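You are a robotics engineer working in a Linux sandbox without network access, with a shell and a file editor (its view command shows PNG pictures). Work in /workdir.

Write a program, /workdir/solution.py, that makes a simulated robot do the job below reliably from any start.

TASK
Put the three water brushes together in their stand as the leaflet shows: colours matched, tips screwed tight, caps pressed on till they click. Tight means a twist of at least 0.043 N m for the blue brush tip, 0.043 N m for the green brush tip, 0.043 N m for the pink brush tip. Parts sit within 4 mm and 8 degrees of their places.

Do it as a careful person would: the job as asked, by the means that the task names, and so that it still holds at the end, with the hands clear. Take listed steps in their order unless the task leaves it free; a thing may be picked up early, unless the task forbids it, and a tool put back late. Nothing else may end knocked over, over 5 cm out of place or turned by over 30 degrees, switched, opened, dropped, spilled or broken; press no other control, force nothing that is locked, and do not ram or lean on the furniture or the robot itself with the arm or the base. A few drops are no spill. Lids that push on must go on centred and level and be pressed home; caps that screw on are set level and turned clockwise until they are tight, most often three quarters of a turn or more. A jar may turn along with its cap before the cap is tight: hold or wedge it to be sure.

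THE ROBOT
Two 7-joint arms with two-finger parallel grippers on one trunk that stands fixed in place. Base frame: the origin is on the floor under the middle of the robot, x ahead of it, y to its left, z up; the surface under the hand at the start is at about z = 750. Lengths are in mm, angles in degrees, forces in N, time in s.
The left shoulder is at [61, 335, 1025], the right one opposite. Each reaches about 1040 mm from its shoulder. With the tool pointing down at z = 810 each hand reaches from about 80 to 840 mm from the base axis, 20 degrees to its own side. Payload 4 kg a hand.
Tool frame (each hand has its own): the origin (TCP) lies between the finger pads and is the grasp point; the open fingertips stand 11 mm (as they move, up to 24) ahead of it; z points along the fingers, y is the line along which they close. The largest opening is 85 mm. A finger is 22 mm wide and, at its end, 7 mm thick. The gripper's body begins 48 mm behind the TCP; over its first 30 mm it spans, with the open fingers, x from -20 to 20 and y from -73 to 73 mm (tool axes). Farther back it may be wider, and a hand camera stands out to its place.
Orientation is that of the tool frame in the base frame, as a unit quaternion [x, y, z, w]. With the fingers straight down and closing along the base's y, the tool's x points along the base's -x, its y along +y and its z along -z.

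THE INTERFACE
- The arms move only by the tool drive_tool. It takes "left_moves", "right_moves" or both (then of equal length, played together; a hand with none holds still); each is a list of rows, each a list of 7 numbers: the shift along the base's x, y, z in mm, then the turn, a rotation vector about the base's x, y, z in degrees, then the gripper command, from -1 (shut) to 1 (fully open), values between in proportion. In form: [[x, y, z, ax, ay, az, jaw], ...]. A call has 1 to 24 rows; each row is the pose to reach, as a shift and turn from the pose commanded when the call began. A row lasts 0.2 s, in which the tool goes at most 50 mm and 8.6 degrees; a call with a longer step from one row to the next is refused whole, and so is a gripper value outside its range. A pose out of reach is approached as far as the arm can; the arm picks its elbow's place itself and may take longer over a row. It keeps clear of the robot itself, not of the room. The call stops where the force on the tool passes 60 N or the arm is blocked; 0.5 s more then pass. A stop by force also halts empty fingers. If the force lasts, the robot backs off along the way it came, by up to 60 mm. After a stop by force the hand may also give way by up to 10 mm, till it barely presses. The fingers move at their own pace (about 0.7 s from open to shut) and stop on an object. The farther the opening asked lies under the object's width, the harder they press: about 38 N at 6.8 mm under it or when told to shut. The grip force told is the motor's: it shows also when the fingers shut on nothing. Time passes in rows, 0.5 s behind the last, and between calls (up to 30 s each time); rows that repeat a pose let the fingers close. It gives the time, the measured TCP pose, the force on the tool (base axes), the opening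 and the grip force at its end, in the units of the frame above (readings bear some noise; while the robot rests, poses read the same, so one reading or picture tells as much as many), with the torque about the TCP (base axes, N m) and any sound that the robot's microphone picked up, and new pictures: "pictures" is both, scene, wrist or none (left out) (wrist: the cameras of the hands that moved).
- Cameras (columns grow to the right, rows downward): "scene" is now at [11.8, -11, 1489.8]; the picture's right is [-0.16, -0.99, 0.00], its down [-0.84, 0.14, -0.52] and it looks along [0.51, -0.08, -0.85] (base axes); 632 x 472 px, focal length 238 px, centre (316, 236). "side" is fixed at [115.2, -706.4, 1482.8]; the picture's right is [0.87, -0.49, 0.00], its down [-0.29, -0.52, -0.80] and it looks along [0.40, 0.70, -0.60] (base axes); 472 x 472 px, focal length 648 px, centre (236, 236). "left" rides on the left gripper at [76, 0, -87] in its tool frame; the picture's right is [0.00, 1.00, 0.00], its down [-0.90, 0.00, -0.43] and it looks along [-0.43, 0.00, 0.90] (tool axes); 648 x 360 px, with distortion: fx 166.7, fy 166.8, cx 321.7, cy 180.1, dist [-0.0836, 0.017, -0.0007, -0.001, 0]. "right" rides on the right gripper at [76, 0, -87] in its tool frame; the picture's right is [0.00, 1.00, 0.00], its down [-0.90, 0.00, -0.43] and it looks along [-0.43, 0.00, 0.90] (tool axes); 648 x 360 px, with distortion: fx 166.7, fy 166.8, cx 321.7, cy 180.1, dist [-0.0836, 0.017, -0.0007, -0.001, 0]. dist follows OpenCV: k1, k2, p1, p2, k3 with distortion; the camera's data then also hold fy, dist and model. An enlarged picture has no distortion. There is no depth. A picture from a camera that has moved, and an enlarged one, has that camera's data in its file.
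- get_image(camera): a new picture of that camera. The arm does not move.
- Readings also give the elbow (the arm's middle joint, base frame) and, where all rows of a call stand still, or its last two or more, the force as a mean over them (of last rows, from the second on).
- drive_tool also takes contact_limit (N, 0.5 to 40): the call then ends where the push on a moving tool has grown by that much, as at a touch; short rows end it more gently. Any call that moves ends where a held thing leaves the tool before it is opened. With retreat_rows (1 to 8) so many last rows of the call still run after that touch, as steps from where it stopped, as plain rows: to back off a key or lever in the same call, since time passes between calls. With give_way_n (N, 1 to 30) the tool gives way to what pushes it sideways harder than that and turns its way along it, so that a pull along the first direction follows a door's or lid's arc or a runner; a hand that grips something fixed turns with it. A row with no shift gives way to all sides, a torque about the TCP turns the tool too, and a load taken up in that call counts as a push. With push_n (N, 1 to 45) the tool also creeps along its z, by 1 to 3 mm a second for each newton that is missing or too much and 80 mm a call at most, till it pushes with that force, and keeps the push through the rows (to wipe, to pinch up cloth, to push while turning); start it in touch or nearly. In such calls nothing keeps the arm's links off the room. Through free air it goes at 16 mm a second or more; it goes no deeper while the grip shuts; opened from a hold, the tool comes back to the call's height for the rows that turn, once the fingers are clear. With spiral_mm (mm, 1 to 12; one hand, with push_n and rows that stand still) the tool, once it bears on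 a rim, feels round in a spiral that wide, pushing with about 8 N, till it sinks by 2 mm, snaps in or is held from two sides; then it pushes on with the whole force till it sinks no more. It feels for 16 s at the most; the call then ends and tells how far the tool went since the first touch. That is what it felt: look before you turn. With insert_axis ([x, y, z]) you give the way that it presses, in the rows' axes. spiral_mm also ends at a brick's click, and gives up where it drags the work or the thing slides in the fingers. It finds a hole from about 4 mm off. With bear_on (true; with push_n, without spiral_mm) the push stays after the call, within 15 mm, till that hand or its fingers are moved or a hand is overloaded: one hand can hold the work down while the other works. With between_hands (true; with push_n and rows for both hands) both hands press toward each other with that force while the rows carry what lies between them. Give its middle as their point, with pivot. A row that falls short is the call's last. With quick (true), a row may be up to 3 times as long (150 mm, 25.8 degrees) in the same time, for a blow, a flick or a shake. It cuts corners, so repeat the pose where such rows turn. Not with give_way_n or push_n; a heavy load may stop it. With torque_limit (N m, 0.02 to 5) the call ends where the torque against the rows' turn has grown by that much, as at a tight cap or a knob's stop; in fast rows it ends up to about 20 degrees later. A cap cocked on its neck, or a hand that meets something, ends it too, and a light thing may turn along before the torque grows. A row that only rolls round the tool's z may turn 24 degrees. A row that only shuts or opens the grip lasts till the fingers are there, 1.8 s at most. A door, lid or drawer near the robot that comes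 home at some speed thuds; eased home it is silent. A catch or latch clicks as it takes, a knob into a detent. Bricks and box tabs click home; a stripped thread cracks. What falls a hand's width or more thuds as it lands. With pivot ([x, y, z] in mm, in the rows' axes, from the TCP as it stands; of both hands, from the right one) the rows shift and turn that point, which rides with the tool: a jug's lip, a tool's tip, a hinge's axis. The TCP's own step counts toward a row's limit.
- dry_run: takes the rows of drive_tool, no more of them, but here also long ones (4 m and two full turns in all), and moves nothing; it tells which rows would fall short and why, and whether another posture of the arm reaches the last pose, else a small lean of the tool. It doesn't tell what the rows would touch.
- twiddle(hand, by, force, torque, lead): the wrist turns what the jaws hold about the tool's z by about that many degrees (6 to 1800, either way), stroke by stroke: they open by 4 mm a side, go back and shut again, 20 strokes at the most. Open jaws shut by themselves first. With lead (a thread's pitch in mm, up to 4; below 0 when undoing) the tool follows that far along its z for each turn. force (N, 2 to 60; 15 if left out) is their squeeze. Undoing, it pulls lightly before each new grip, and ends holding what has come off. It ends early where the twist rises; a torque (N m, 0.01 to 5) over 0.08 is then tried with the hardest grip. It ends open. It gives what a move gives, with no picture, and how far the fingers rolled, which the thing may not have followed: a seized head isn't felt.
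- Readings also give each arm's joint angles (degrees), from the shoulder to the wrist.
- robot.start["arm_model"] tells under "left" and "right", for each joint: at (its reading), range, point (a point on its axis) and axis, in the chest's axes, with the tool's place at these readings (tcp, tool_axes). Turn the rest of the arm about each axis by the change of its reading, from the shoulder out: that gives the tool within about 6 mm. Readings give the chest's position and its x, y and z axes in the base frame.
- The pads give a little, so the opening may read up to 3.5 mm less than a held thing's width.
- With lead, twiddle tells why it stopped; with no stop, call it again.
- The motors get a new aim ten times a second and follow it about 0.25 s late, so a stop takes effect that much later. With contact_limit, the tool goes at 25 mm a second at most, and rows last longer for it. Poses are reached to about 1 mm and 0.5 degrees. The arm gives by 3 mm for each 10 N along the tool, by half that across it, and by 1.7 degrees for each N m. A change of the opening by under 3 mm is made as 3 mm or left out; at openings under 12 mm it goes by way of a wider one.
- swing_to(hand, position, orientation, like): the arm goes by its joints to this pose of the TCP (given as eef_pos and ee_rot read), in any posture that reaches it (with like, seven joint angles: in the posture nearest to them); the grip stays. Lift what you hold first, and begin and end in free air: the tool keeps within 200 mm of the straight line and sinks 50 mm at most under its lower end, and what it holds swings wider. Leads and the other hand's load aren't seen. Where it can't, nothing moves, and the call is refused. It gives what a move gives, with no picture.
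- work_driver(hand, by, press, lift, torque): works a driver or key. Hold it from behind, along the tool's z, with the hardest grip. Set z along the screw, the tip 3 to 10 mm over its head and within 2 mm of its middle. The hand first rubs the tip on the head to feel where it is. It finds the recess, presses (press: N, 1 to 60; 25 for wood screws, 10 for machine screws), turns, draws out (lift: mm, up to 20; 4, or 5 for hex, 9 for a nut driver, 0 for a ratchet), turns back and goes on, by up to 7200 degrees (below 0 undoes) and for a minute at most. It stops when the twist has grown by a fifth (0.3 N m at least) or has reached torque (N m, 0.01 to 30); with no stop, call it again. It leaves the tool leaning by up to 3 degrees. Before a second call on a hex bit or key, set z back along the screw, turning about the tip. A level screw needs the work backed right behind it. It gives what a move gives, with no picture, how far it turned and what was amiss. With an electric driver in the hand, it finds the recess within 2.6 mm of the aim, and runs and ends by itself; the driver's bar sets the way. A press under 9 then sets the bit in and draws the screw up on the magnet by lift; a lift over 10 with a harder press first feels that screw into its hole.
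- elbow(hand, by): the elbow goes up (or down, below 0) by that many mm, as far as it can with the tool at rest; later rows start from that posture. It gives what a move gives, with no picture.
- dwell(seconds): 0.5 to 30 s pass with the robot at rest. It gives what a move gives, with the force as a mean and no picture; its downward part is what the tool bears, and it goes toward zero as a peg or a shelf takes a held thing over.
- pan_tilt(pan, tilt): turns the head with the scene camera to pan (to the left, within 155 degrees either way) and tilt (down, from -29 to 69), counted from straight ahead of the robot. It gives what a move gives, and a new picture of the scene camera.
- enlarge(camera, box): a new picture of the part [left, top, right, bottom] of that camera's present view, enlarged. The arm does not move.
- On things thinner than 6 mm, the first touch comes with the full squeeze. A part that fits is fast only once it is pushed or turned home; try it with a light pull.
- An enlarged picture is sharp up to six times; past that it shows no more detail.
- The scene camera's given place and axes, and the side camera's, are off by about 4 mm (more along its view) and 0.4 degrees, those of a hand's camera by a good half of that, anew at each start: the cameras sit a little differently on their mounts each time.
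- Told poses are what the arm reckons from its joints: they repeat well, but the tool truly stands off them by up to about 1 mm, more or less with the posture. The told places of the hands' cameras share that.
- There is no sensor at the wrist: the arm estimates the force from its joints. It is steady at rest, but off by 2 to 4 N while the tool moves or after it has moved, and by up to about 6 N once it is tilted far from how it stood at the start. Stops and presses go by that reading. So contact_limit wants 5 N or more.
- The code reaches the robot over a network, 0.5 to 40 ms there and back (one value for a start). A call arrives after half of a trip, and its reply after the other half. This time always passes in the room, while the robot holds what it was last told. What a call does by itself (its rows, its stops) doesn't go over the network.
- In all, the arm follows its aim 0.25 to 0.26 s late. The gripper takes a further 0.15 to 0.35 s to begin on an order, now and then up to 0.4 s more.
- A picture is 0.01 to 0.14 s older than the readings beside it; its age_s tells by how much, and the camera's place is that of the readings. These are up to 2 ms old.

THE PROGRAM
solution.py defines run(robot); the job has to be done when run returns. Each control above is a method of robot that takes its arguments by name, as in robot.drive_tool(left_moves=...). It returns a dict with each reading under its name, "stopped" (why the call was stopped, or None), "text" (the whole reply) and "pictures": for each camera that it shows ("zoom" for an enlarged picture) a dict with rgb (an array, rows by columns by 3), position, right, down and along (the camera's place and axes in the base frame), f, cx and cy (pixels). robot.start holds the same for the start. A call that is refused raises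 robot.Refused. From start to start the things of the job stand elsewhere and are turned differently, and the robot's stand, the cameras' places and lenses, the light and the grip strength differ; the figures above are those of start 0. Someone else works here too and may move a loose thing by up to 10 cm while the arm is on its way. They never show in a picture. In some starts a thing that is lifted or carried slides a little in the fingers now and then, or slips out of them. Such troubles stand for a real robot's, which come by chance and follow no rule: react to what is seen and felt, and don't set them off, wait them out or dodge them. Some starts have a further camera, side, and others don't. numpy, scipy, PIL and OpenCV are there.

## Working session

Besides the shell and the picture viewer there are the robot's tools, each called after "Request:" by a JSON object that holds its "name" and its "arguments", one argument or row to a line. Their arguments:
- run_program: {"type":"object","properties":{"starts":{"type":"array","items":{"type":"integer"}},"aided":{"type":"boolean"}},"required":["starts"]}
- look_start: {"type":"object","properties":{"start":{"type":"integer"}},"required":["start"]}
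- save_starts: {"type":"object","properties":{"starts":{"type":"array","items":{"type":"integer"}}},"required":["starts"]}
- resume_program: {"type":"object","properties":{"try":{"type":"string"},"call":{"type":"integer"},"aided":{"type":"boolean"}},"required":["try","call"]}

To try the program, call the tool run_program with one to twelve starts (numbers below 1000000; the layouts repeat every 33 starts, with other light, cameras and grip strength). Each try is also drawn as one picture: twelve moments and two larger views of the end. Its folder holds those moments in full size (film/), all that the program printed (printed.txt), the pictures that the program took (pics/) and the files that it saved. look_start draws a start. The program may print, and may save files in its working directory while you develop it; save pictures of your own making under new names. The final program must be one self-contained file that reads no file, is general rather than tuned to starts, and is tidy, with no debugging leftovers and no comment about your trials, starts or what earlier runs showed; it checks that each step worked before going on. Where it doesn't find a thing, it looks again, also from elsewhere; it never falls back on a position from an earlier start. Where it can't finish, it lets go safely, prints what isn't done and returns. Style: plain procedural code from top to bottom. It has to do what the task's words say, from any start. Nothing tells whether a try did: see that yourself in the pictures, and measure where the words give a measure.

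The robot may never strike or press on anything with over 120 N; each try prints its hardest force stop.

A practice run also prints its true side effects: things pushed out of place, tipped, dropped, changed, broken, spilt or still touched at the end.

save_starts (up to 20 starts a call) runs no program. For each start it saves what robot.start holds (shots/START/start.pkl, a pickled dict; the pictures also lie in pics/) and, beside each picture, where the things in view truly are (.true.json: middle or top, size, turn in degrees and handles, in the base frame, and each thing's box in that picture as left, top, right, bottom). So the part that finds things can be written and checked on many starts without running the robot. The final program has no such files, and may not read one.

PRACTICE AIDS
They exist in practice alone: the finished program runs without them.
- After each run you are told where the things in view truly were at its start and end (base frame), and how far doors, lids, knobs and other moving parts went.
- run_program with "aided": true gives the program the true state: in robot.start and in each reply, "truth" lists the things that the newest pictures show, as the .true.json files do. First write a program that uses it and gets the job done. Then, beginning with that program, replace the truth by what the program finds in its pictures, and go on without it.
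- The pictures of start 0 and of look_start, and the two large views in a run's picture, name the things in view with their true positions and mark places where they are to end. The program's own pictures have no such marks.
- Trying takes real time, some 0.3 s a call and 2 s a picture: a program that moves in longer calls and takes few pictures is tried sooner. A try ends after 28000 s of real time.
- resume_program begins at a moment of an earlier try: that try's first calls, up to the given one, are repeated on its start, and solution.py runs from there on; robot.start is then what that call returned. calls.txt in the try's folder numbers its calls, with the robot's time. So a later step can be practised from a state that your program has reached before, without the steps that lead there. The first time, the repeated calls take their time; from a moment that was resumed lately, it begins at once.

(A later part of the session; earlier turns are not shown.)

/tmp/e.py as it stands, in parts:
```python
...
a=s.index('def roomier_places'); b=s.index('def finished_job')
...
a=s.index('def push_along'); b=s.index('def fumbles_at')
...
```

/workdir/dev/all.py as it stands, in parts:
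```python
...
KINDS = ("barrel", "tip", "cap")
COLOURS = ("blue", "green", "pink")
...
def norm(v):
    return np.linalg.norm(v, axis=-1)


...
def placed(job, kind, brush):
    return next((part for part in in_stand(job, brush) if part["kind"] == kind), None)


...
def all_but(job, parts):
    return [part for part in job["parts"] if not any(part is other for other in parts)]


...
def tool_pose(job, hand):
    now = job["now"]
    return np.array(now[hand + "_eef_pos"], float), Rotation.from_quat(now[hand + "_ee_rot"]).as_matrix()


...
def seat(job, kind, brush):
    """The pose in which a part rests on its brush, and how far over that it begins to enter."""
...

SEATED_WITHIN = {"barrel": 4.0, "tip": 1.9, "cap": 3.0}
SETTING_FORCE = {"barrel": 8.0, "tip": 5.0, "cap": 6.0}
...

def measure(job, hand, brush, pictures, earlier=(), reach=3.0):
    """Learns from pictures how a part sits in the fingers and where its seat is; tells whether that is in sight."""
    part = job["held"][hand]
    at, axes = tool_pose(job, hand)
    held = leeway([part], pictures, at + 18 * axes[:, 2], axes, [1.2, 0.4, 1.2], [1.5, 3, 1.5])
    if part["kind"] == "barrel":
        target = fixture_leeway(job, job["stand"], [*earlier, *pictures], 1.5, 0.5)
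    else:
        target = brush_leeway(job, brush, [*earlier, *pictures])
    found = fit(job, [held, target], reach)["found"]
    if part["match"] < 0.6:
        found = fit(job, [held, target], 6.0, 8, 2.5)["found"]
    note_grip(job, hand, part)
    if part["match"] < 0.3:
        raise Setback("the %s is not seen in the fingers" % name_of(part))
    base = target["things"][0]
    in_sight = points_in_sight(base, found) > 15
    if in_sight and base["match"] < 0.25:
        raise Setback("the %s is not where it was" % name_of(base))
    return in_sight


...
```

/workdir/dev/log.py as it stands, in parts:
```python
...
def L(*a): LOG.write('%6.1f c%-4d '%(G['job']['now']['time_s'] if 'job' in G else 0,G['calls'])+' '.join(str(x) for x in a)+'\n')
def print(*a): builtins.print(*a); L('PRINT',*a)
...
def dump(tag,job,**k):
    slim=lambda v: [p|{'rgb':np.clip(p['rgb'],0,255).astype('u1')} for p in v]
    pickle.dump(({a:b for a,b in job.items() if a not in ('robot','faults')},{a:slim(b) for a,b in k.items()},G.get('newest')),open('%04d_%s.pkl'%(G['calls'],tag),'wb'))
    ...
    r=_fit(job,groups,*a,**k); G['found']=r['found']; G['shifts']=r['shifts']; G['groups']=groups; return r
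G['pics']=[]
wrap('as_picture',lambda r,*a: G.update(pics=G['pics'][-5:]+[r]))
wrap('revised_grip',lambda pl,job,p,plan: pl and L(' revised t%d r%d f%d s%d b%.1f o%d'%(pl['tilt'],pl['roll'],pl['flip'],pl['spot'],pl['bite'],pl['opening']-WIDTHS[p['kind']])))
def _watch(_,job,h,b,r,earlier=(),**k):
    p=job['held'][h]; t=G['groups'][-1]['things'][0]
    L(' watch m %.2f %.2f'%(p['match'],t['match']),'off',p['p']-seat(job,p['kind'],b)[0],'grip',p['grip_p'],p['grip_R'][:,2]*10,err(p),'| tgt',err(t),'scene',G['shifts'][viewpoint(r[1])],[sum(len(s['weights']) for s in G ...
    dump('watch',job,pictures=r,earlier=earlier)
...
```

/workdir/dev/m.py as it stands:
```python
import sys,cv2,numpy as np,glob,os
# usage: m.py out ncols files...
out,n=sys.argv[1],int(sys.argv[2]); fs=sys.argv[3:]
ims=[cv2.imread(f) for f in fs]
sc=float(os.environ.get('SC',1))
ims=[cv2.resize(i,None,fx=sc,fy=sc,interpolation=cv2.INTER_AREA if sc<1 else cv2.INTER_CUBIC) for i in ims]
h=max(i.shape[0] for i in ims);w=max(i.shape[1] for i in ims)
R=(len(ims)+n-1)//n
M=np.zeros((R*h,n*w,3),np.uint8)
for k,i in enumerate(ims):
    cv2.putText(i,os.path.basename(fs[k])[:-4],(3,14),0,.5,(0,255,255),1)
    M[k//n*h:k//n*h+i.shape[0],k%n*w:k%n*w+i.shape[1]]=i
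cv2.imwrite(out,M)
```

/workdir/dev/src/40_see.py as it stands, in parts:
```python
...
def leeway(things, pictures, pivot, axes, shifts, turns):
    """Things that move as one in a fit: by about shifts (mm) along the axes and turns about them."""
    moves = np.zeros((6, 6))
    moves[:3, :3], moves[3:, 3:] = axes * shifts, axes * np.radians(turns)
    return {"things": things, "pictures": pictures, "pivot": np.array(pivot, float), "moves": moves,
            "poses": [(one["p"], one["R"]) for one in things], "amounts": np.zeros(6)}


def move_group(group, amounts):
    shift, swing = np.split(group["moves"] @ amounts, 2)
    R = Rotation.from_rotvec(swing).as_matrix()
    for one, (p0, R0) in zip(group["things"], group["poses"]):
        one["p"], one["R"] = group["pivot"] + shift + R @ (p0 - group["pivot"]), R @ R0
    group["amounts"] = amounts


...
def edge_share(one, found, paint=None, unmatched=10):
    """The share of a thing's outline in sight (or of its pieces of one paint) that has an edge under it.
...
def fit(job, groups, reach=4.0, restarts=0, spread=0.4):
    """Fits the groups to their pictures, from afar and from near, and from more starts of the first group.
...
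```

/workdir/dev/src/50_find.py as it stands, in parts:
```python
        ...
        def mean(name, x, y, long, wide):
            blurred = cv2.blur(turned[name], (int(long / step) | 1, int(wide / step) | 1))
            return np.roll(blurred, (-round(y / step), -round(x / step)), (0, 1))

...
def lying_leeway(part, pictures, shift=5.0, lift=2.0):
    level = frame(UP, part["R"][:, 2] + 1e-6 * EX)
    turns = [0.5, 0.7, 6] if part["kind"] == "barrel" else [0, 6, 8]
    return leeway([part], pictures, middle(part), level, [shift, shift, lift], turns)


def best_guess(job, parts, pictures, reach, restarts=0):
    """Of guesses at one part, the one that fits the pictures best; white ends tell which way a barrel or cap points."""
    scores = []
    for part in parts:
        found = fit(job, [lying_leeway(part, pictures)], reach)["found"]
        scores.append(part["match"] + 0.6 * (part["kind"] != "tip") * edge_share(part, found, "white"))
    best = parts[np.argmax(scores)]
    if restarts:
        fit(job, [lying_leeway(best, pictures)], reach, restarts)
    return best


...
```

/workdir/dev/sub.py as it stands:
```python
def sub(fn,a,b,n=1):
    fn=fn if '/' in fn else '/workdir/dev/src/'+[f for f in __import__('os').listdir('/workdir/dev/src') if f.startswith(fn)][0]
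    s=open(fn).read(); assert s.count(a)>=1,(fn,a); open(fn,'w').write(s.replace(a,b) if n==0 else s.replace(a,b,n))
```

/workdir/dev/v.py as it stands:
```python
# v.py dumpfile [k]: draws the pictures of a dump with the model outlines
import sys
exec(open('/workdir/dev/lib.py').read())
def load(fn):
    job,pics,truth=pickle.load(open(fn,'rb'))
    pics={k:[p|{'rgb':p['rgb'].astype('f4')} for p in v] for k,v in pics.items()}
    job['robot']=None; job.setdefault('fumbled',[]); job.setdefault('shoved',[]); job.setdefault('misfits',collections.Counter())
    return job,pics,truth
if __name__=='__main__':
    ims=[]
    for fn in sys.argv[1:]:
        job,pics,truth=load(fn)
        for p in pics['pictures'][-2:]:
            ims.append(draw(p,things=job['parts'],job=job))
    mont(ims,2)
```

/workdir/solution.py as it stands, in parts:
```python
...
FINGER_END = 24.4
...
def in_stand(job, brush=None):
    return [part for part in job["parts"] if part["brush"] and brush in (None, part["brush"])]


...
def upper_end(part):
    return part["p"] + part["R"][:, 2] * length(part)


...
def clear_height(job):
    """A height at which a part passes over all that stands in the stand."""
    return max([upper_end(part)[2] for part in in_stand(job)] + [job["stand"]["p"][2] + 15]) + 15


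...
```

```bash
cd /workdir && python3 - <<'EOF'
exec(open('/workdir/dev/sub.py').read())
sub('50','''def best_guess(job, parts, pictures, reach, restarts=0):
    """Of guesses at one part, the one that fits the pictures best; white ends tell which way a barrel or cap points."""
    scores = []
    for part in parts:
        found = fit(job, [lying_leeway(part, pictures)], reach)["found"]
        scores.append(part["match"] + 0.6 * (part["kind"] != "tip") * edge_share(part, found, "white"))
    best = parts[np.argmax(scores)]
''','''def likelihood(job, group, reach):
    """Fits a guess at a part and rates it; white ends count extra, as they tell the ends of a barrel or cap apart."""
    part, found = group["things"][0], fit(job, [group], reach)["found"]
    return part["match"] + 0.6 * (part["kind"] != "tip") * edge_share(part, found, "white")


def best_guess(job, parts, pictures, reach, restarts=0):
    """Of guesses at one lying part, the one that fits the pictures best."""
    best = max(parts, key=lambda part: likelihood(job, lying_leeway(part, pictures), reach))
''')
sub('80','''def measure(job, hand, brush, pictures, earlier=(), reach=3.0):
    """Learns from pictures how a part sits in the fingers and where its seat is; tells whether that is in sight."""
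    part = job["held"][hand]
    at, axes = tool_pose(job, hand)
    held = leeway([part], pictures, at + 18 * axes[:, 2], axes, [1.2, 0.4, 1.2], [1.5, 3, 1.5])
''','''def held_leeway(job, hand, part, pictures):
    at, axes = tool_pose(job, hand)
    return leeway([part], pictures, at + 18 * axes[:, 2], axes, [1.2, 0.4, 1.2], [1.5, 3, 1.5])


def follow_slide(job, hand, pictures):
    """Looks along its own axis for a held part that may have slid in the fingers."""
    part = job["held"][hand]
    others, slides = job | {"parts": all_but(job, [part])}, np.arange(-5, 30, 5)
    guesses = [part | {"p": part["p"] - slide * part["R"][:, 2]} for slide in slides]
    scores = [likelihood(others, held_leeway(job, hand, guess, pictures), 4.0) for guess in guesses]
    part.update(guesses[np.argmax(scores - 0.003 * np.abs(slides))])


def measure(job, hand, brush, pictures, earlier=(), reach=3.0):
    """Learns from pictures how a part sits in the fingers and where its seat is; tells whether that is in sight."""
    part = job["held"][hand]
    held = held_leeway(job, hand, part, pictures)
''')
sub('80','''        found = fit(job, [held, target], 6.0, 8, 2.5)["found"]
''','''        move_group(held, np.zeros(6))
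        follow_slide(job, hand, pictures)
        found = fit(job, [held_leeway(job, hand, part, pictures), target], 6.0, 8, 2.5)["found"]
''')
EOF
cat > dev/t46.py <<'EOF'
# first watches with the assumed grip wrong by a slide
import sys,copy
from multiprocessing import Pool
__name__='x'
exec(open('/workdir/dev/v.py').read())
real=follow_slide
def one(fn):
    global follow_slide
    cv2.setNumThreads(1)
    job,pics,truth=load(fn)
    if len(pics['earlier']): return None
    hand,part=next(iter(job['held'].items()))
    brush=part['colour'] or min([c for c in COLOURS if placed(job,'cap',c) is None],key=lambda c:norm((placed(job,'barrel',c)['p']-part['p'])[:2]))
    row={'fn':fn,'kind':part['kind']}
    for s in (0,7,13,21):
        j=copy.deepcopy(job); p=j['held'][hand]; p['p']=p['p']+s*p['R'][:,2]
        k=copy.deepcopy(j); q=k['held'][hand]; fit(k,[held_leeway(k,hand,q,pics['pictures'])],5.0); m0=q['match']; e0=norm(q['p']-part['p'])
        follow_slide(j,hand,pics['pictures'])
        row[s]=(m0,e0,p['match'],norm(p['p']-part['p']))
    return row
import __main__; __main__.one=one; one.__module__='__main__'
files=sorted(sum([glob.glob('runs/%s_*/*_watch.pkl'%r) for r in ('037','038')],[]))
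with Pool(2) as P: rows=[r for r in P.map(one,files,3) if r]
pickle.dump(rows,open('/tmp/t46.pkl','wb'))
for kind in KINDS:
    for s in (0,7,13,21):
        R=[r for r in rows if r['kind']==kind]; a=np.array([r[s] for r in R]); bad=a[:,1]>3
        print(kind,s,len(a),'plain fit wrong',bad.sum(),'their top matches',np.sort(a[bad,0])[-4:],'search wrong',(a[:,3]>3).sum(),np.sort(a[:,3])[-4:],[R[i]['fn'][5:-10] for i in np.flatnonzero(a[:,3]>3)[:3]])
EOF
time OMP_NUM_THREADS=1 timeout 575 python3 dev/t46.py
```

```text
barrel 0 60 plain fit wrong 1 their top matches [0.73] search wrong 2 [1.82 2.04 3.13 5.31] ['038_start102/0154', '038_start80/0137']
barrel 7 60 plain fit wrong 55 their top matches [0.75 0.76 0.77 0.77] search wrong 7 [4.15 4.48 4.54 5.75] ['037_start66/0105', '037_start68/0054', '037_start70/0086']
barrel 13 60 plain fit wrong 60 their top matches [0.6  0.61 0.63 0.68] search wrong 4 [4.04 4.41 6.03 6.53] ['037_start75/0070', '038_start102/0154', '038_start80/0137']
barrel 21 60 plain fit wrong 60 their top matches [0.4  0.4  0.42 0.43] search wrong 10 [3.65 4.03 4.36 5.52] ['037_start66/0105', '037_start70/0053', '037_start70/0086']
tip 0 61 plain fit wrong 0 their top matches [] search wrong 2 [1.35 2.52 3.78 4.36] ['037_start67/0290', '038_start102/0232']
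tip 7 61 plain fit wrong 54 their top matches [0.75 0.76 0.76 0.76] search wrong 19 [5.36 5.74 5.88 5.97] ['037_start66/0179', '037_start67/0290', '037_start68/0174']
tip 13 61 plain fit wrong 61 their top matches [0.54 0.55 0.58 0.61] search wrong 9 [5.82 5.96 6.63 6.76] ['037_start66/0179', '037_start67/0290', '037_start75/0190']
tip 21 61 plain fit wrong 61 their top matches [0.29 0.29 0.31 0.35] search wrong 27 [4.91 4.96 5.08 5.17] ['037_start66/0179', '037_start67/0177', '037_start67/0290']
cap 0 60 plain fit wrong 1 their top matches [0.83] search wrong 0 [0.86 1.28 1.29 3.  ] []
cap 7 60 plain fit wrong 49 their top matches [0.82 0.84 0.84 0.84] search wrong 6 [3.33 3.47 3.5  3.71] ['037_start70/0455', '037_start73/0403', '037_start78/0382']
cap 13 60 plain fit wrong 60 their top matches [0.76 0.78 0.79 0.81] search wrong 5 [3.27 3.85 3.91 4.08] ['037_start73/0403', '037_start74/0517', '037_start78/0382']
cap 21 60 plain fit wrong 60 their top matches [0.46 0.47 0.47 0.48] search wrong 2 [2.86 3.   3.05 3.3 ] ['038_start83/0363', '038_start84/0419']
real	3m58.002s
user	7m45.143s
sys	0m2.504s
```

```bash
cd /workdir && python3 - <<'EOF'
exec(open('/workdir/dev/sub.py').read())
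sub('50','''def likelihood(job, group, reach):
    """Fits a guess at a part and rates it; white ends count extra, as they tell the ends of a barrel or cap apart."""
    part, found = group["things"][0], fit(job, [group], reach)["found"]
''','''def likelihood(job, groups, reach):
    """Fits a guess at a part (the first group) and rates it; white ends count extra, as they tell how a barrel or cap lies."""
    part, found = groups[0]["things"][0], fit(job, groups, reach)["found"]
''')
sub('50','likelihood(job, lying_leeway(part, pictures), reach)','likelihood(job, [lying_leeway(part, pictures)], reach)')
sub('80','def follow_slide(job, hand, pictures):','def follow_slide(job, hand, pictures, target):')
sub('80','likelihood(others, held_leeway(job, hand, guess, pictures), 4.0)','likelihood(others, [held_leeway(job, hand, guess, pictures), target], 4.0)')
sub('80','''    held = held_leeway(job, hand, part, pictures)
''','')
sub('80','''    found = fit(job, [held, target], reach)["found"]
    if part["match"] < 0.6:
        move_group(held, np.zeros(6))
        follow_slide(job, hand, pictures)
''','''    if not earlier:
        follow_slide(job, hand, pictures, target)
    found = fit(job, [held_leeway(job, hand, part, pictures), target], reach)["found"]
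    if part["match"] < 0.6:
        if earlier:
            follow_slide(job, hand, pictures, target)
''')
EOF
cat > dev/t46.py <<'EOF'
# insertions replayed with the assumed grip wrong by a slide
import sys,copy
from multiprocessing import Pool
__name__='x'
exec(open('/workdir/dev/v.py').read())
real=follow_slide
def one(fns):
    global follow_slide
    cv2.setNumThreads(1)
    D=[load(fn) for fn in fns]; row={'fn':fns[0]}
    hand,part=next(iter(D[1][0]['held'].items())); row['kind']=part['kind']
    brush=part['colour'] or min(COLOURS,key=lambda c:norm((placed(D[1][0],'barrel',c)['p']-part['p'])[:2]))
    for v in ('old','new'):
      follow_slide=real if v=='new' else lambda *a:None
      for s in (0,7,13,21):
        grip=None; out=[]
        for n,(job,pics,truth) in enumerate(D):
            j=copy.deepcopy(job); p=j['held'][hand]; ref=p['p']-seat(j,p['kind'],brush)[0]
            if grip is None: p['p']=p['p']+s*p['R'][:,2]
            else: at,ax=tool_pose(j,hand); p['p'],p['R']=at+ax@grip[0],ax@grip[1]
            t0=time.process_time()
            try: measure(j,hand,brush,pics['pictures'],pics['earlier'],3.0 if n else 5.0)
            except Setback: out+=[(0,99,0)]*(len(D)-n); break
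            grip=p['grip_p'],p['grip_R']; out.append((p['match'],norm(p['p']-seat(j,p['kind'],brush)[0]-ref),time.process_time()-t0))
        row[v,s]=out
    return row
import __main__; __main__.one=one; one.__module__='__main__'
seqs=[]
for d in sorted(glob.glob('runs/037_*')+glob.glob('runs/038_*'))[int(sys.argv[1])::int(sys.argv[2])]:
    F=sorted(glob.glob(d+'/*_watch.pkl')); first=[not len(pickle.load(open(f,'rb'))[1]['earlier']) for f in F]
    seqs+=[F[i:i+2] for i in range(len(F)-1) if first[i] and not first[i+1]]
with Pool(2) as P: rows=P.map(one,seqs,1)
pickle.dump(rows,open('/tmp/t46.pkl','wb'))
for kind in KINDS:
  for s in (0,7,13,21):
    for v in ('old','new'):
        R=[r for r in rows if r['kind']==kind]; a=np.array([r[v,s] for r in R])
        print(kind,s,v,len(a),'wrong>2.5 first',(a[:,0,1]>2.5).sum(),'second',(a[:,1,1]>2.5).sum(),np.sort(a[:,1,1])[-4:],'cpu %.1f'%a[:,0,2].mean(),[R[i]['fn'][5:-10] for i in np.flatnonzero(a[:,1,1]>2.5)[:2]])
EOF
time OMP_NUM_THREADS=1 timeout 1700 python3 dev/t46.py 0 2
```

```text
Still running in the background as job /tmp/bash_jobs.1000/9d6529a999d9 (pid 10956).
```

```bash
cd /workdir; J=/tmp/bash_jobs.1000/9d6529a999d9; for i in $(seq 1 55); do [ -f $J/rc ] && break; sleep 10; done; cat $J/rc $J/stdout $J/stderr
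```

```text
0
barrel 0 old 30 wrong>2.5 first 2 second 0 [0.2  0.28 0.39 0.87] cpu 0.3 []
barrel 0 new 30 wrong>2.5 first 1 second 1 [0.26 0.43 0.88 4.5 ] cpu 2.2 ['038_start102/0056']
barrel 7 old 30 wrong>2.5 first 9 second 2 [0.96 1.48 3.75 5.2 ] cpu 0.9 ['038_start102/0106', '038_start102/0154']
barrel 7 new 30 wrong>2.5 first 3 second 2 [0.55 0.83 4.51 5.24] cpu 2.2 ['038_start102/0056', '038_start102/0154']
barrel 13 old 30 wrong>2.5 first 23 second 5 [ 5.69 10.56 13.02 15.24] cpu 1.6 ['037_start68/0138', '037_start70/0121']
barrel 13 new 30 wrong>2.5 first 2 second 2 [0.45 0.91 4.5  5.23] cpu 2.2 ['038_start102/0056', '038_start102/0154']
barrel 21 old 30 wrong>2.5 first 30 second 30 [21.13 21.41 99.   99.  ] cpu 1.6 ['037_start66/0072', '037_start66/0105']
barrel 21 new 30 wrong>2.5 first 1 second 2 [0.25 0.83 4.51 5.23] cpu 2.2 ['038_start102/0056', '038_start102/0154']
tip 0 old 30 wrong>2.5 first 0 second 0 [0.18 0.29 0.34 0.45] cpu 0.2 []
tip 0 new 30 wrong>2.5 first 1 second 1 [0.27 0.28 0.41 3.35] cpu 1.1 ['038_start102/0232']
tip 7 old 30 wrong>2.5 first 7 second 1 [1.14 1.36 1.7  4.69] cpu 0.3 ['038_start102/0232']
tip 7 new 30 wrong>2.5 first 3 second 1 [0.45 0.54 1.35 4.08] cpu 1.1 ['038_start102/0232']
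tip 13 old 30 wrong>2.5 first 27 second 8 [ 8.53 99.   99.   99.  ] cpu 0.7 ['037_start66/0179', '037_start68/0174']
tip 13 new 30 wrong>2.5 first 1 second 1 [0.36 0.43 0.51 2.56] cpu 1.1 ['038_start102/0232']
tip 21 old 30 wrong>2.5 first 30 second 29 [99. 99. 99. 99.] cpu 0.5 ['037_start66/0179', '037_start66/0228']
tip 21 new 30 wrong>2.5 first 4 second 1 [0.54 0.77 1.27 3.72] cpu 1.1 ['038_start102/0232']
cap 0 old 30 wrong>2.5 first 0 second 0 [0.26 0.36 0.52 0.7 ] cpu 0.2 []
cap 0 new 30 wrong>2.5 first 0 second 1 [0.36 0.53 0.7  2.77] cpu 1.7 ['038_start80/0331']
cap 7 old 30 wrong>2.5 first 13 second 5 [3.4  3.81 3.97 5.54] cpu 0.7 ['037_start70/0394', '037_start72/0388']
cap 7 new 30 wrong>2.5 first 0 second 0 [0.33 0.37 0.7  0.72] cpu 1.7 []
cap 13 old 30 wrong>2.5 first 22 second 15 [ 6.23  6.72  7.92 11.97] cpu 1.0 ['037_start68/0332', '037_start70/0394']
cap 13 new 30 wrong>2.5 first 0 second 1 [0.36 0.7  0.74 2.95] cpu 1.7 ['037_start72/0487']
cap 21 old 30 wrong>2.5 first 30 second 30 [99. 99. 99. 99.] cpu 1.1 ['037_start66/0360', '037_start66/0411']
cap 21 new 30 wrong>2.5 first 0 second 1 [0.37 0.7  0.7  2.8 ] cpu 1.7 ['038_start80/0331']

real	11m37.959s
user	22m52.123s
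sys	0m1.053s
```

```bash
cd /workdir && python3 - <<'EOF'
exec(open('/workdir/dev/sub.py').read())
sub('80','"tip": 1.9, "cap": 3.0}','"tip": 1.9, "cap": 5.0}')
EOF
grep -n "clear_height" dev/src/*.py | cut -c1-200
cd runs/039_start26; awk '{printf "%s:%s ", $1,substr($4,1,2)}' calls.txt | cut -c1800-3000; echo; ls pics/*.png | xargs -n1 basename | cut -c1-3 | tr '\n' ' ' | cut -c380-760
```

```text
dev/src/70_plan.py:91:def clear_height(job):
dev/src/70_plan.py:109:    return {"p": np.tile(p, (len(R), 1)), "R": R, "cost": np.zeros(len(R)), "entry": entry, "rise": clear_height(job) - p[2]}
dev/src/80_work.py:320:    rise = clear_height(job) + 20 + FINGER_END - p[2]
dev/src/80_work.py:342:    drive(job, hand, p + max(clear_height(job) + 15 + FINGER_END - p[2], 10) * UP, step=15)
dev/src/90_main.py:15:    if job["stand"] is not None and tool_pose(job, hand)[0][2] < clear_height(job) + 60:
:en 274:en 275:sw 276:sw 277:sw 278:en 279:en 280:sw 281:dr 282:sw 283:sw 284:sw 285:en 286:en 287:dr 288:dr 289:dr 290:dr 291:dr 292:dw 293:dr 294:dr 295:sw 296:sw 297:sw 298:sw 299:en 300:en 301:sw 302:dr 303:sw 304:sw 305:sw 306:sw 307:en 308:en 309:dr 310:dr 311:dr 312:dr 313:dr 314:dw 315:dr 316:dr 317:sw 318:sw 319:sw 320:sw 321:en 322:en 323:sw 324:dr 325:sw 326:sw 327:sw 328:en 329:en 330:dr 331:dr 332:dr 333:dr 334:dr 335:dr 336:sw 337:sw 338:sw 339:sw 340:en 341:en 342:sw 343:sw 344:en 345:en 346:sw 347:dr 348:sw 349:sw 350:sw 351:en 352:en 353:dr 354:dr 355:dr 356:dr 357:dr 358:dr 359:sw 360:sw 361:sw 362:sw 363:dr 364:en 365:en 366:en 367:dr 368:dr 369:sw 370:en 371:en 372:en 373:dr 374:dr 375:en 376:en 377:en 378:sw 379:dr 380:dr 381:sw 382:dr 383:sw 384:sw 385:sw 386:en 387:en 388:en 389:en 390:dr 391:dr 392:tw 393:tw 394:tw 395:dr 396:en 397:en 398:sw 399:sw 400:sw 401:sw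 402:en 403:en 404:sw 405:sw 406:dr 407:sw 408:sw 409:sw 410:en 411:en 412:dr 413:dr 414:dr 415:dr 416:dr 417:dr 418:sw 419:sw 420:sw 421:dr 422:en 423:en 424:en 425:dr 426:dr 427:sw 428:en 429:en 430:en 431:dr 432:dr 433:en 434:en 435:en 436:sw 437:dr 438:dr 439:dr 440:sw 441:sw 442:sw 443:en 444:en 

 248 258 259 263 264 268 269 280 281 282 285 286 290 291 298 299 300 301 310 311 315 316 322 323 337 338 346 347 361 362 368 369 381 382 385 386 392 393 406 407 408 412 413 414 417 418 419 428 429 430 431 441 442 447 448 455 456 467 468 469 474 475 476 479 480 481 489 490 491 492 499 500 506 507 512 513 524 525 526 531 532 533 536 537 538 548 549 550 551 558 559 563 564 567 568 
```

```bash
cd /workdir/runs/039_start26/pics && SC=0.8 python3 /workdir/dev/m.py /workdir/dev/o.png 3 315_zoom.png 322_zoom.png 337_zoom.png 346_zoom.png 361_zoom.png 368_zoom.png 381_zoom.png 385_zoom.png 392_zoom.png
```

```text
(no output)
```

View /workdir/dev/o.png

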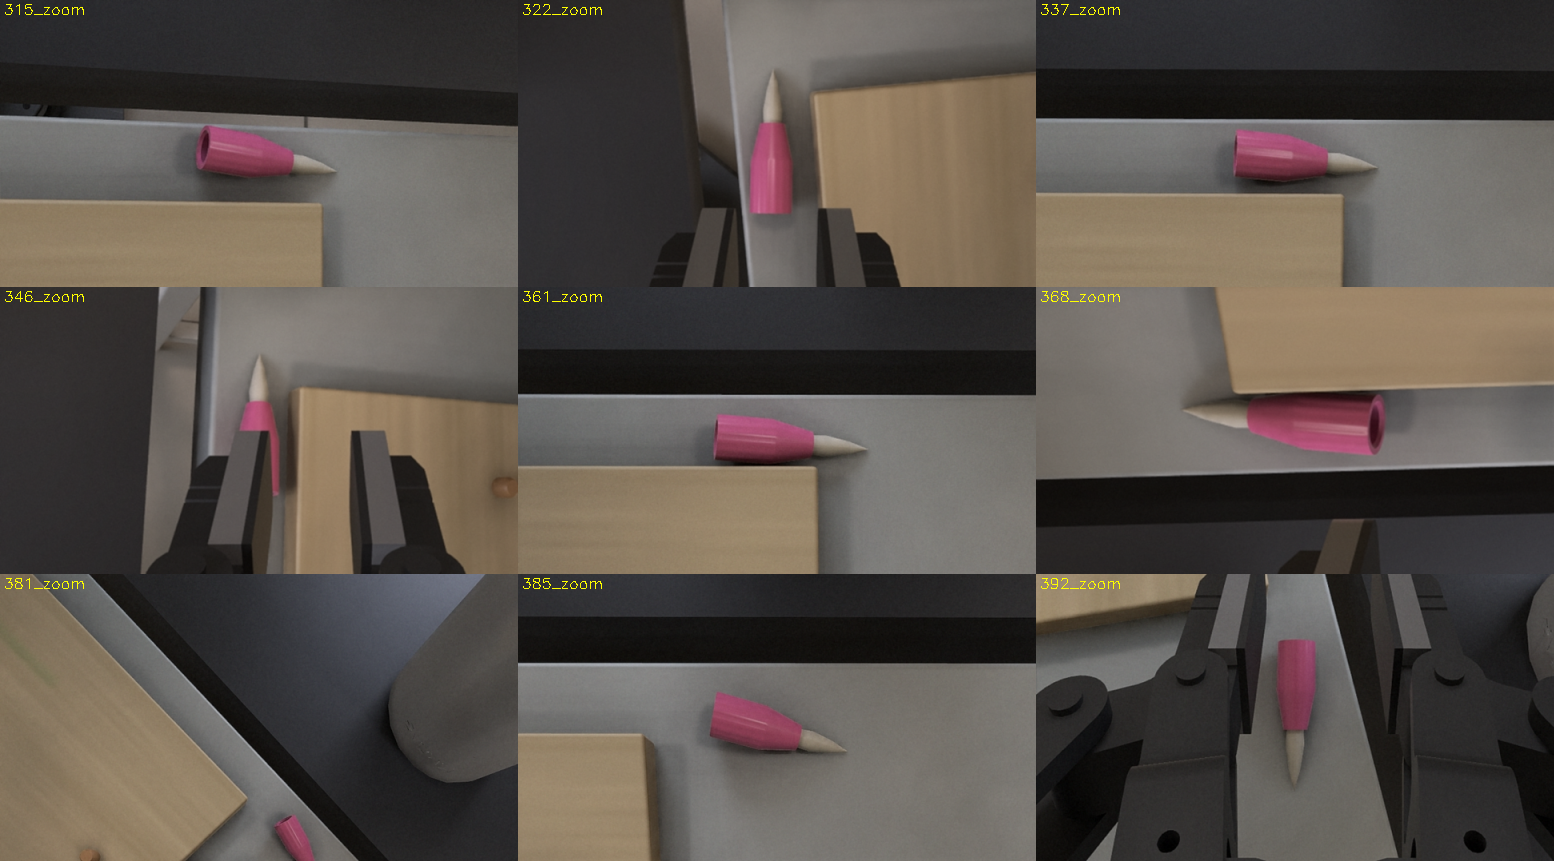

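```bash
cd /workdir && python3 - <<'EOF'
exec(open('/workdir/dev/sub.py').read())
sub('70','''    """A height at which a part passes over all that stands in the stand."""
    return max([upper_end(part)[2] for part in in_stand(job)] + [job["stand"]["p"][2] + 15]) + 15''','''    """A height at which a part passes over all that stands in the stand, even if it has slid down in the fingers."""
    return max([upper_end(part)[2] for part in in_stand(job)] + [job["stand"]["p"][2] + 5]) + 25''')
sub('80','clear_height(job) + 20 + FINGER_END','clear_height(job) + 10 + FINGER_END')
sub('80','clear_height(job) + 15 + FINGER_END','clear_height(job) + 5 + FINGER_END')
sub('90','clear_height(job) + 60','clear_height(job) + 50')
sub('/workdir/dev/log.py',"G['pics']=[]","G['pics']=[]\nwrap('holds',lambda r,job,h,k: r or L(' not held: width',job['now'][h+'_width'],job['now'][h+'_force'],job['now'][h+'_eef_pos'],job['aim'][h][0]))")
EOF
sed -n '/^def held_leeway/,/^def pose_over/p' dev/src/80_work.py; dev/build.sh dev/log.py
```

```text
def held_leeway(job, hand, part, pictures):
    at, axes = tool_pose(job, hand)
    return leeway([part], pictures, at + 18 * axes[:, 2], axes, [1.2, 0.4, 1.2], [1.5, 3, 1.5])


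def follow_slide(job, hand, pictures, target):
    """Looks along its own axis for a held part that may have slid in the fingers."""
    part = job["held"][hand]
    others, slides = job | {"parts": all_but(job, [part])}, np.arange(-5, 30, 5)
    guesses = [part | {"p": part["p"] - slide * part["R"][:, 2]} for slide in slides]
    scores = [likelihood(others, [held_leeway(job, hand, guess, pictures), target], 4.0) for guess in guesses]
    part.update(guesses[np.argmax(scores - 0.003 * np.abs(slides))])


def measure(job, hand, brush, pictures, earlier=(), reach=3.0):
    """Learns from pictures how a part sits in the fingers and where its seat is; tells whether that is in sight."""
    part = job["held"][hand]
    if part["kind"] == "barrel":
        target = fixture_leeway(job, job["stand"], [*earlier, *pictures], 1.5, 0.5)
    else:
        target = brush_leeway(job, brush, [*earlier, *pictures])
    if not earlier:
        follow_slide(job, hand, pictures, target)
    found = fit(job, [held_leeway(job, hand, part, pictures), target], reach)["found"]
    if part["match"] < 0.6:
        if earlier:
            follow_slide(job, hand, pictures, target)
        found = fit(job, [held_leeway(job, hand, part, pictures), target], 6.0, 8, 2.5)["found"]
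    note_grip(job, hand, part)
    if part["match"] < 0.3:
        raise Setback("the %s is not seen in the fingers" % name_of(part))
    base = target["things"][0]
    in_sight = points_in_sight(base, found) > 15
    if in_sight and base["match"] < 0.25:
        raise Setback("the %s is not where it was" % name_of(base))
    return in_sight


def pose_over(job, hand, brush, height):
```

Request:
{"name": "run_program", "arguments": {
  "starts": [26,59,22,31,28,64,110,135],
  "aided": true
}}

```text
start 26: the program ran to its end; ended at 1069 s after 509 calls; force stops 0; side effects: none; picture: runs/040_start26/film.png
truly, at the start (base frame, mm): water brush stand middle [446.0, -6.0, 780.0], turned -87.0 degrees; blue brush barrel middle [295.0, 46.0, 770.0], turned 91.0 degrees; green brush barrel middle [345.0, 46.0, 770.0], turned 91.0 degrees; pink brush barrel middle [245.0, 46.0, 770.0], turned 91.0 degrees; blue brush tip middle [327.0, 216.0, 769.0], turned -167.0 degrees; water brush cap middle [249.0, -130.0, 771.0], turned -70.0 degrees; green brush tip middle [217.0, -3.0, 768.0], turned -77.0 degrees; water brush cap middle [339.0, -70.0, 771.0], turned 119.0 degrees; pink brush tip middle [192.0, 266.0, 755.0], turned 139.0 degrees; water brush cap middle [243.0, -82.0, 771.0], turned 139.0 degrees; leaflet middle [622.0, 50.0, 895.0], turned -90.0 degrees; water brush drawing board middle [465.0, 50.0, 762.0], turned -90.0 degrees
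truly, at the end (base frame, mm): water brush stand middle [446.0, -6.0, 780.0], turned -88.0 degrees; blue brush barrel middle [443.0, 59.0, 818.0], turned -89.0 degrees; green brush barrel middle [446.0, -6.0, 818.0], turned -88.0 degrees; pink brush barrel middle [449.0, -71.0, 818.0], turned 91.0 degrees; blue brush tip middle [443.0, 59.0, 879.0], turned 60.0 degrees; water brush cap middle [449.0, -71.0, 884.0], turned 121.0 degrees; green brush tip middle [446.0, -6.0, 881.0], turned -148.0 degrees; water brush cap middle [446.0, -6.0, 884.0], turned 107.0 degrees; pink brush tip middle [449.0, -71.0, 883.0], turned -43.0 degrees; water brush cap middle [443.0, 59.0, 884.0], turned 49.0 degrees
The tip of the pink brush: the fingers missed the pink tip.
All three brushes are together.
robot time 1068, cpu 76, calls 509

start 59: the program ran to its end; ended at 1089 s after 533 calls; force stops 0; side effects: none; picture: runs/040_start59/film.png
truly, at the start (base frame, mm): water brush stand middle [446.0, -6.0, 780.0], turned -87.0 degrees; blue brush barrel middle [295.0, 46.0, 770.0], turned 91.0 degrees; green brush barrel middle [345.0, 46.0, 770.0], turned 91.0 degrees; pink brush barrel middle [245.0, 46.0, 770.0], turned 91.0 degrees; blue brush tip middle [327.0, 216.0, 769.0], turned -167.0 degrees; water brush cap middle [249.0, -130.0, 771.0], turned -70.0 degrees; green brush tip middle [217.0, -3.0, 768.0], turned -77.0 degrees; water brush cap middle [339.0, -70.0, 771.0], turned 119.0 degrees; pink brush tip middle [192.0, 266.0, 755.0], turned 139.0 degrees; water brush cap middle [243.0, -82.0, 771.0], turned 139.0 degrees; leaflet middle [622.0, 50.0, 895.0], turned -90.0 degrees; water brush drawing board middle [465.0,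 50.0, 762.0], turned -90.0 degrees
truly, at the end (base frame, mm): water brush stand middle [446.0, -6.0, 780.0], turned -87.0 degrees; blue brush barrel middle [443.0, 59.0, 818.0], turned -89.0 degrees; green brush barrel middle [446.0, -6.0, 818.0], turned -90.0 degrees; pink brush barrel middle [449.0, -71.0, 818.0], turned 92.0 degrees; blue brush tip middle [443.0, 59.0, 879.0], turned 59.0 degrees; water brush cap middle [449.0, -71.0, 884.0], turned 138.0 degrees; green brush tip middle [446.0, -6.0, 881.0], turned -134.0 degrees; water brush cap middle [446.0, -6.0, 884.0], turned 105.0 degrees; pink brush tip middle [449.0, -71.0, 883.0], turned -60.0 degrees; water brush cap middle [443.0, 59.0, 884.0], turned 80.0 degrees
The tip of the pink brush: the right arm was stopped on its way: stopped (right hand): the held thing left the tool; the commanded pose is now the measured one.
All three brushes are together.
robot time 1089, cpu 83, calls 533

start 22: the program ran to its end; ended at 940 s after 474 calls; force stops 0; side effects: none; picture: runs/040_start22/film.png
truly, at the start (base frame, mm): water brush stand middle [425.0, 30.0, 780.0], turned 81.0 degrees; blue brush barrel middle [295.0, 46.0, 770.0], turned 90.0 degrees; green brush barrel middle [345.0, 46.0, 770.0], turned 90.0 degrees; pink brush barrel middle [245.0, 46.0, 770.0], turned 90.0 degrees; blue brush tip middle [286.0, 189.0, 769.0], turned -52.0 degrees; water brush cap middle [242.0, -146.0, 771.0], turned 28.0 degrees; green brush tip middle [458.0, 171.0, 767.0], turned -134.0 degrees; water brush cap middle [331.0, -220.0, 759.0], turned 47.0 degrees; pink brush tip middle [255.0, 239.0, 767.0], turned 156.0 degrees; water brush cap middle [265.0, 133.0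, 771.0], turned 73.0 degrees; leaflet middle [622.0, 50.0, 895.0], turned -90.0 degrees; water brush drawing board middle [465.0, 50.0, 762.0], turned -90.0 degrees
truly, at the end (base frame, mm): water brush stand middle [458.0, -28.0, 780.0], turned 81.0 degrees; blue brush barrel middle [447.0, -92.0, 818.0], turned -11.0 degrees; green brush barrel middle [458.0, -28.0, 818.0], turned -101.0 degrees; pink brush barrel middle [469.0, 36.0, 818.0], turned -100.0 degrees; blue brush tip middle [447.0, -92.0, 879.0], turned -56.0 degrees; water brush cap middle [447.0, -92.0, 884.0], turned 127.0 degrees; green brush tip middle [458.0, -28.0, 881.0], turned 98.0 degrees; water brush cap middle [458.0, -28.0, 884.0], turned 97.0 degrees; pink brush tip middle [469.0, 36.0, 883.0], turned 43.0 degrees; water brush cap middle [469.0, 36.0, 884.0], turned -27.0 degrees
All three brushes are together.
robot time 940, cpu 75, calls 474

start 31: the program ran to its end; ended at 937 s after 441 calls; force stops 0; side effects: none; picture: runs/040_start31/film.png
truly, at the start (base frame, mm): water brush stand middle [420.0, 200.0, 780.0], turned -90.0 degrees; blue brush barrel middle [295.0, 196.0, 770.0], turned 89.0 degrees; green brush barrel middle [345.0, 196.0, 770.0], turned 89.0 degrees; pink brush barrel middle [245.0, 196.0, 770.0], turned 89.0 degrees; blue brush tip middle [282.0, 88.0, 769.0], turned -133.0 degrees; water brush cap middle [492.0, 141.0, 771.0], turned -149.0 degrees; green brush tip middle [268.0, 431.0, 769.0], turned 166.0 degrees; water brush cap middle [496.0, 202.0, 771.0], turned 124.0 degrees; pink brush tip middle [331.0, 312.0, 767.0], turned -39.0 degrees; water brush cap middle [488.0, 102.0, 771.0], turned 43.0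 degrees; water brush drawing board middle [465.0, 200.0, 762.0], turned -90.0 degrees; leaflet middle [622.0, 200.0, 895.0], turned -90.0 degrees
truly, at the end (base frame, mm): water brush stand middle [420.0, 200.0, 780.0], turned -90.0 degrees; blue brush barrel middle [420.0, 265.0, 818.0], turned -91.0 degrees; green brush barrel middle [419.0, 200.0, 818.0], turned -92.0 degrees; pink brush barrel middle [419.0, 135.0, 818.0], turned 90.0 degrees; blue brush tip middle [420.0, 265.0, 879.0], turned 74.0 degrees; water brush cap middle [420.0, 265.0, 884.0], turned -46.0 degrees; green brush tip middle [419.0, 200.0, 881.0], turned 71.0 degrees; water brush cap middle [419.0, 200.0, 884.0], turned 118.0 degrees; pink brush tip middle [419.0, 135.0, 883.0], turned 75.0 degrees; water brush cap middle [419.0, 135.0, 884.0], turned -165.0 degrees
All three brushes are together.
robot time 937, cpu 82, calls 441

start 28: the program ran to its end; ended at 1220 s after 599 calls; force stops 0; side effects: none; picture: runs/040_start28/film.png
truly, at the start (base frame, mm): water brush stand middle [420.0, 150.0, 780.0], turned -90.0 degrees; blue brush barrel middle [295.0, 145.0, 770.0], turned 89.0 degrees; green brush barrel middle [345.0, 145.0, 770.0], turned 89.0 degrees; pink brush barrel middle [245.0, 145.0, 770.0], turned 89.0 degrees; blue brush tip middle [484.0, 83.0, 769.0], turned 161.0 degrees; water brush cap middle [461.0, -76.0, 771.0], turned 96.0 degrees; green brush tip middle [354.0, 50.0, 767.0], turned 147.0 degrees; water brush cap middle [498.0, -32.0, 771.0], turned -35.0 degrees; pink brush tip middle [312.0, 349.0, 767.0], turned 119.0 degrees; water brush cap middle [479.0, 141.0, 771.0], turned -173.0 degrees; leaflet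 middle [622.0, 150.0, 895.0], turned -90.0 degrees; water brush drawing board middle [465.0, 150.0, 762.0], turned -90.0 degrees
truly, at the end (base frame, mm): water brush stand middle [420.0, 152.0, 780.0], turned -91.0 degrees; blue brush barrel middle [422.0, 217.0, 818.0], turned -93.0 degrees; green brush barrel middle [420.0, 152.0, 818.0], turned -4.0 degrees; pink brush barrel middle [419.0, 87.0, 818.0], turned -4.0 degrees; blue brush tip middle [422.0, 217.0, 879.0], turned -95.0 degrees; water brush cap middle [422.0, 217.0, 884.0], turned 104.0 degrees; green brush tip middle [420.0, 152.0, 881.0], turned -68.0 degrees; water brush cap middle [420.0, 152.0, 884.0], turned -11.0 degrees; pink brush tip middle [419.0, 87.0, 883.0], turned 10.0 degrees; water brush cap middle [419.0, 87.0, 884.0], turned -151.0 degrees
The barrel of the green brush: no free way for the left arm.
The barrel of the pink brush: the left arm was stopped on its way: stopped (left hand): the held thing left the tool; the commanded pose is now the measured one.
The tip of the blue brush: the fingers have no room at the blue tip.
All three brushes are together.
robot time 1220, cpu 129, calls 599

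start 64: the program ran to its end; ended at 930 s after 451 calls; force stops 0; side effects: none; picture: runs/040_start64/film.png
truly, at the start (base frame, mm): water brush stand middle [420.0, 200.0, 780.0], turned -90.0 degrees; blue brush barrel middle [295.0, 195.0, 770.0], turned 89.0 degrees; green brush barrel middle [345.0, 195.0, 770.0], turned 89.0 degrees; pink brush barrel middle [245.0, 195.0, 770.0], turned 89.0 degrees; blue brush tip middle [282.0, 88.0, 769.0], turned -133.0 degrees; water brush cap middle [492.0, 140.0, 771.0], turned -149.0 degrees; green brush tip middle [268.0, 431.0, 769.0], turned 166.0 degrees; water brush cap middle [496.0, 202.0, 771.0], turned 124.0 degrees; pink brush tip middle [331.0, 312.0, 767.0], turned -39.0 degrees; water brush cap middle [488.0, 101.0, 771.0], turned 43.0 degrees; leaflet middle [622.0, 200.0, 895.0], turned -90.0 degrees; water brush drawing board middle [465.0, 200.0, 762.0], turned -90.0 degrees
truly, at the end (base frame, mm): water brush stand middle [420.0, 200.0, 780.0], turned -90.0 degrees; blue brush barrel middle [420.0, 265.0, 818.0], turned -92.0 degrees; green brush barrel middle [420.0, 200.0, 818.0], turned -92.0 degrees; pink brush barrel middle [420.0, 135.0, 818.0], turned 87.0 degrees; blue brush tip middle [420.0, 265.0, 879.0], turned 73.0 degrees; water brush cap middle [420.0, 265.0, 884.0], turned -35.0 degrees; green brush tip middle [420.0, 200.0, 881.0], turned 70.0 degrees; water brush cap middle [420.0, 200.0, 884.0], turned 121.0 degrees; pink brush tip middle [420.0, 135.0, 883.0], turned 76.0 degrees; water brush cap middle [420.0, 135.0, 884.0], turned -166.0 degrees
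All three brushes are together.
robot time 930, cpu 87, calls 451

start 110: the program ran to its end; ended at 1196 s after 659 calls; force stops 0; side effects: none; picture: runs/040_start110/film.png
truly, at the start (base frame, mm): water brush stand middle [704.0, 50.0, 780.0], turned -50.0 degrees; blue brush barrel middle [601.0, -42.0, 770.0], turned 135.0 degrees; green brush barrel middle [636.0, -7.0, 770.0], turned 135.0 degrees; pink brush barrel middle [565.0, -77.0, 770.0], turned 135.0 degrees; blue brush tip middle [745.0, 105.0, 769.0], turned -36.0 degrees; water brush cap middle [828.0, -41.0, 771.0], turned -27.0 degrees; green brush tip middle [373.0, 36.0, 755.0], turned -114.0 degrees; water brush cap middle [713.0, -59.0, 771.0], turned 178.0 degrees; pink brush tip middle [434.0, 17.0, 768.0], turned 131.0 degrees; water brush cap middle [517.0, 35.0, 771.0], turned -149.0 degrees
truly, at the end (base frame, mm): water brush stand middle [703.0, 50.0, 780.0], turned -50.0 degrees; blue brush barrel middle [662.0, 100.0, 818.0], turned 39.0 degrees; green brush barrel middle [703.0, 50.0, 818.0], turned 40.0 degrees; pink brush barrel middle [745.0, 0.0, 818.0], turned 40.0 degrees; blue brush tip middle [662.0, 100.0, 879.0], turned -80.0 degrees; water brush cap middle [662.0, 100.0, 884.0], turned 94.0 degrees; green brush tip middle [703.0, 50.0, 881.0], turned -121.0 degrees; water brush cap middle [703.0, 50.0, 884.0], turned 142.0 degrees; pink brush tip middle [745.0, 0.0, 883.0], turned -128.0 degrees; water brush cap middle [745.0, 0.0, 884.0], turned 174.0 degrees
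The tip of the green brush: the fingers missed the green tip.
All three brushes are together.
robot time 1196, cpu 90, calls 658

start 135: the program ran to its end; ended at 1073 s after 543 calls; force stops 0; side effects: none; picture: runs/040_start135/film.png
truly, at the start (base frame, mm): water brush stand middle [450.0, 167.0, 780.0], turned 95.0 degrees; blue brush barrel middle [295.0, 146.0, 770.0], turned 91.0 degrees; green brush barrel middle [345.0, 146.0, 770.0], turned 91.0 degrees; pink brush barrel middle [245.0, 146.0, 770.0], turned 91.0 degrees; blue brush tip middle [449.0, 320.0, 769.0], turned 34.0 degrees; water brush cap middle [454.0, -25.0, 771.0], turned 98.0 degrees; green brush tip middle [373.0, 182.0, 767.0], turned -67.0 degrees; water brush cap middle [251.0, -29.0, 771.0], turned -20.0 degrees; pink brush tip middle [248.0, 257.0, 767.0], turned 134.0 degrees; water brush cap middle [547.0, -124.0, 759.0], turned -36.0 degrees; leaflet middle [622.0, 150.0, 895.0], turned -90.0 degrees; water brush drawing board middle [465.0, 150.0, 762.0], turned -90.0 degrees
truly, at the end (base frame, mm): water brush stand middle [450.0, 167.0, 780.0], turned 95.0 degrees; blue brush barrel middle [456.0, 102.0, 818.0], turned 93.0 degrees; green brush barrel middle [450.0, 167.0, 818.0], turned -85.0 degrees; pink brush barrel middle [444.0, 232.0, 818.0], turned -87.0 degrees; blue brush tip middle [456.0, 103.0, 879.0], turned 60.0 degrees; water brush cap middle [450.0, 167.0, 884.0], turned 78.0 degrees; green brush tip middle [450.0, 167.0, 881.0], turned 49.0 degrees; water brush cap middle [444.0, 232.0, 884.0], turned -26.0 degrees; pink brush tip middle [444.0, 232.0, 883.0], turned -163.0 degrees; water brush cap middle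 [456.0, 103.0, 884.0], turned 105.0 degrees
Clearing the way: the blue tip is not where it was seen.
The cap of the blue brush: the left hand did not get where it should: stopped in row 3 (left hand): the held thing left the tool; the commanded pose is now the measured one.
The cap of the pink brush: the left arm was stopped on its way: stopped (left hand): the held thing left the tool; the commanded pose is now the measured one.
All three brushes are together.
robot time 1073, cpu 102, calls 543
```

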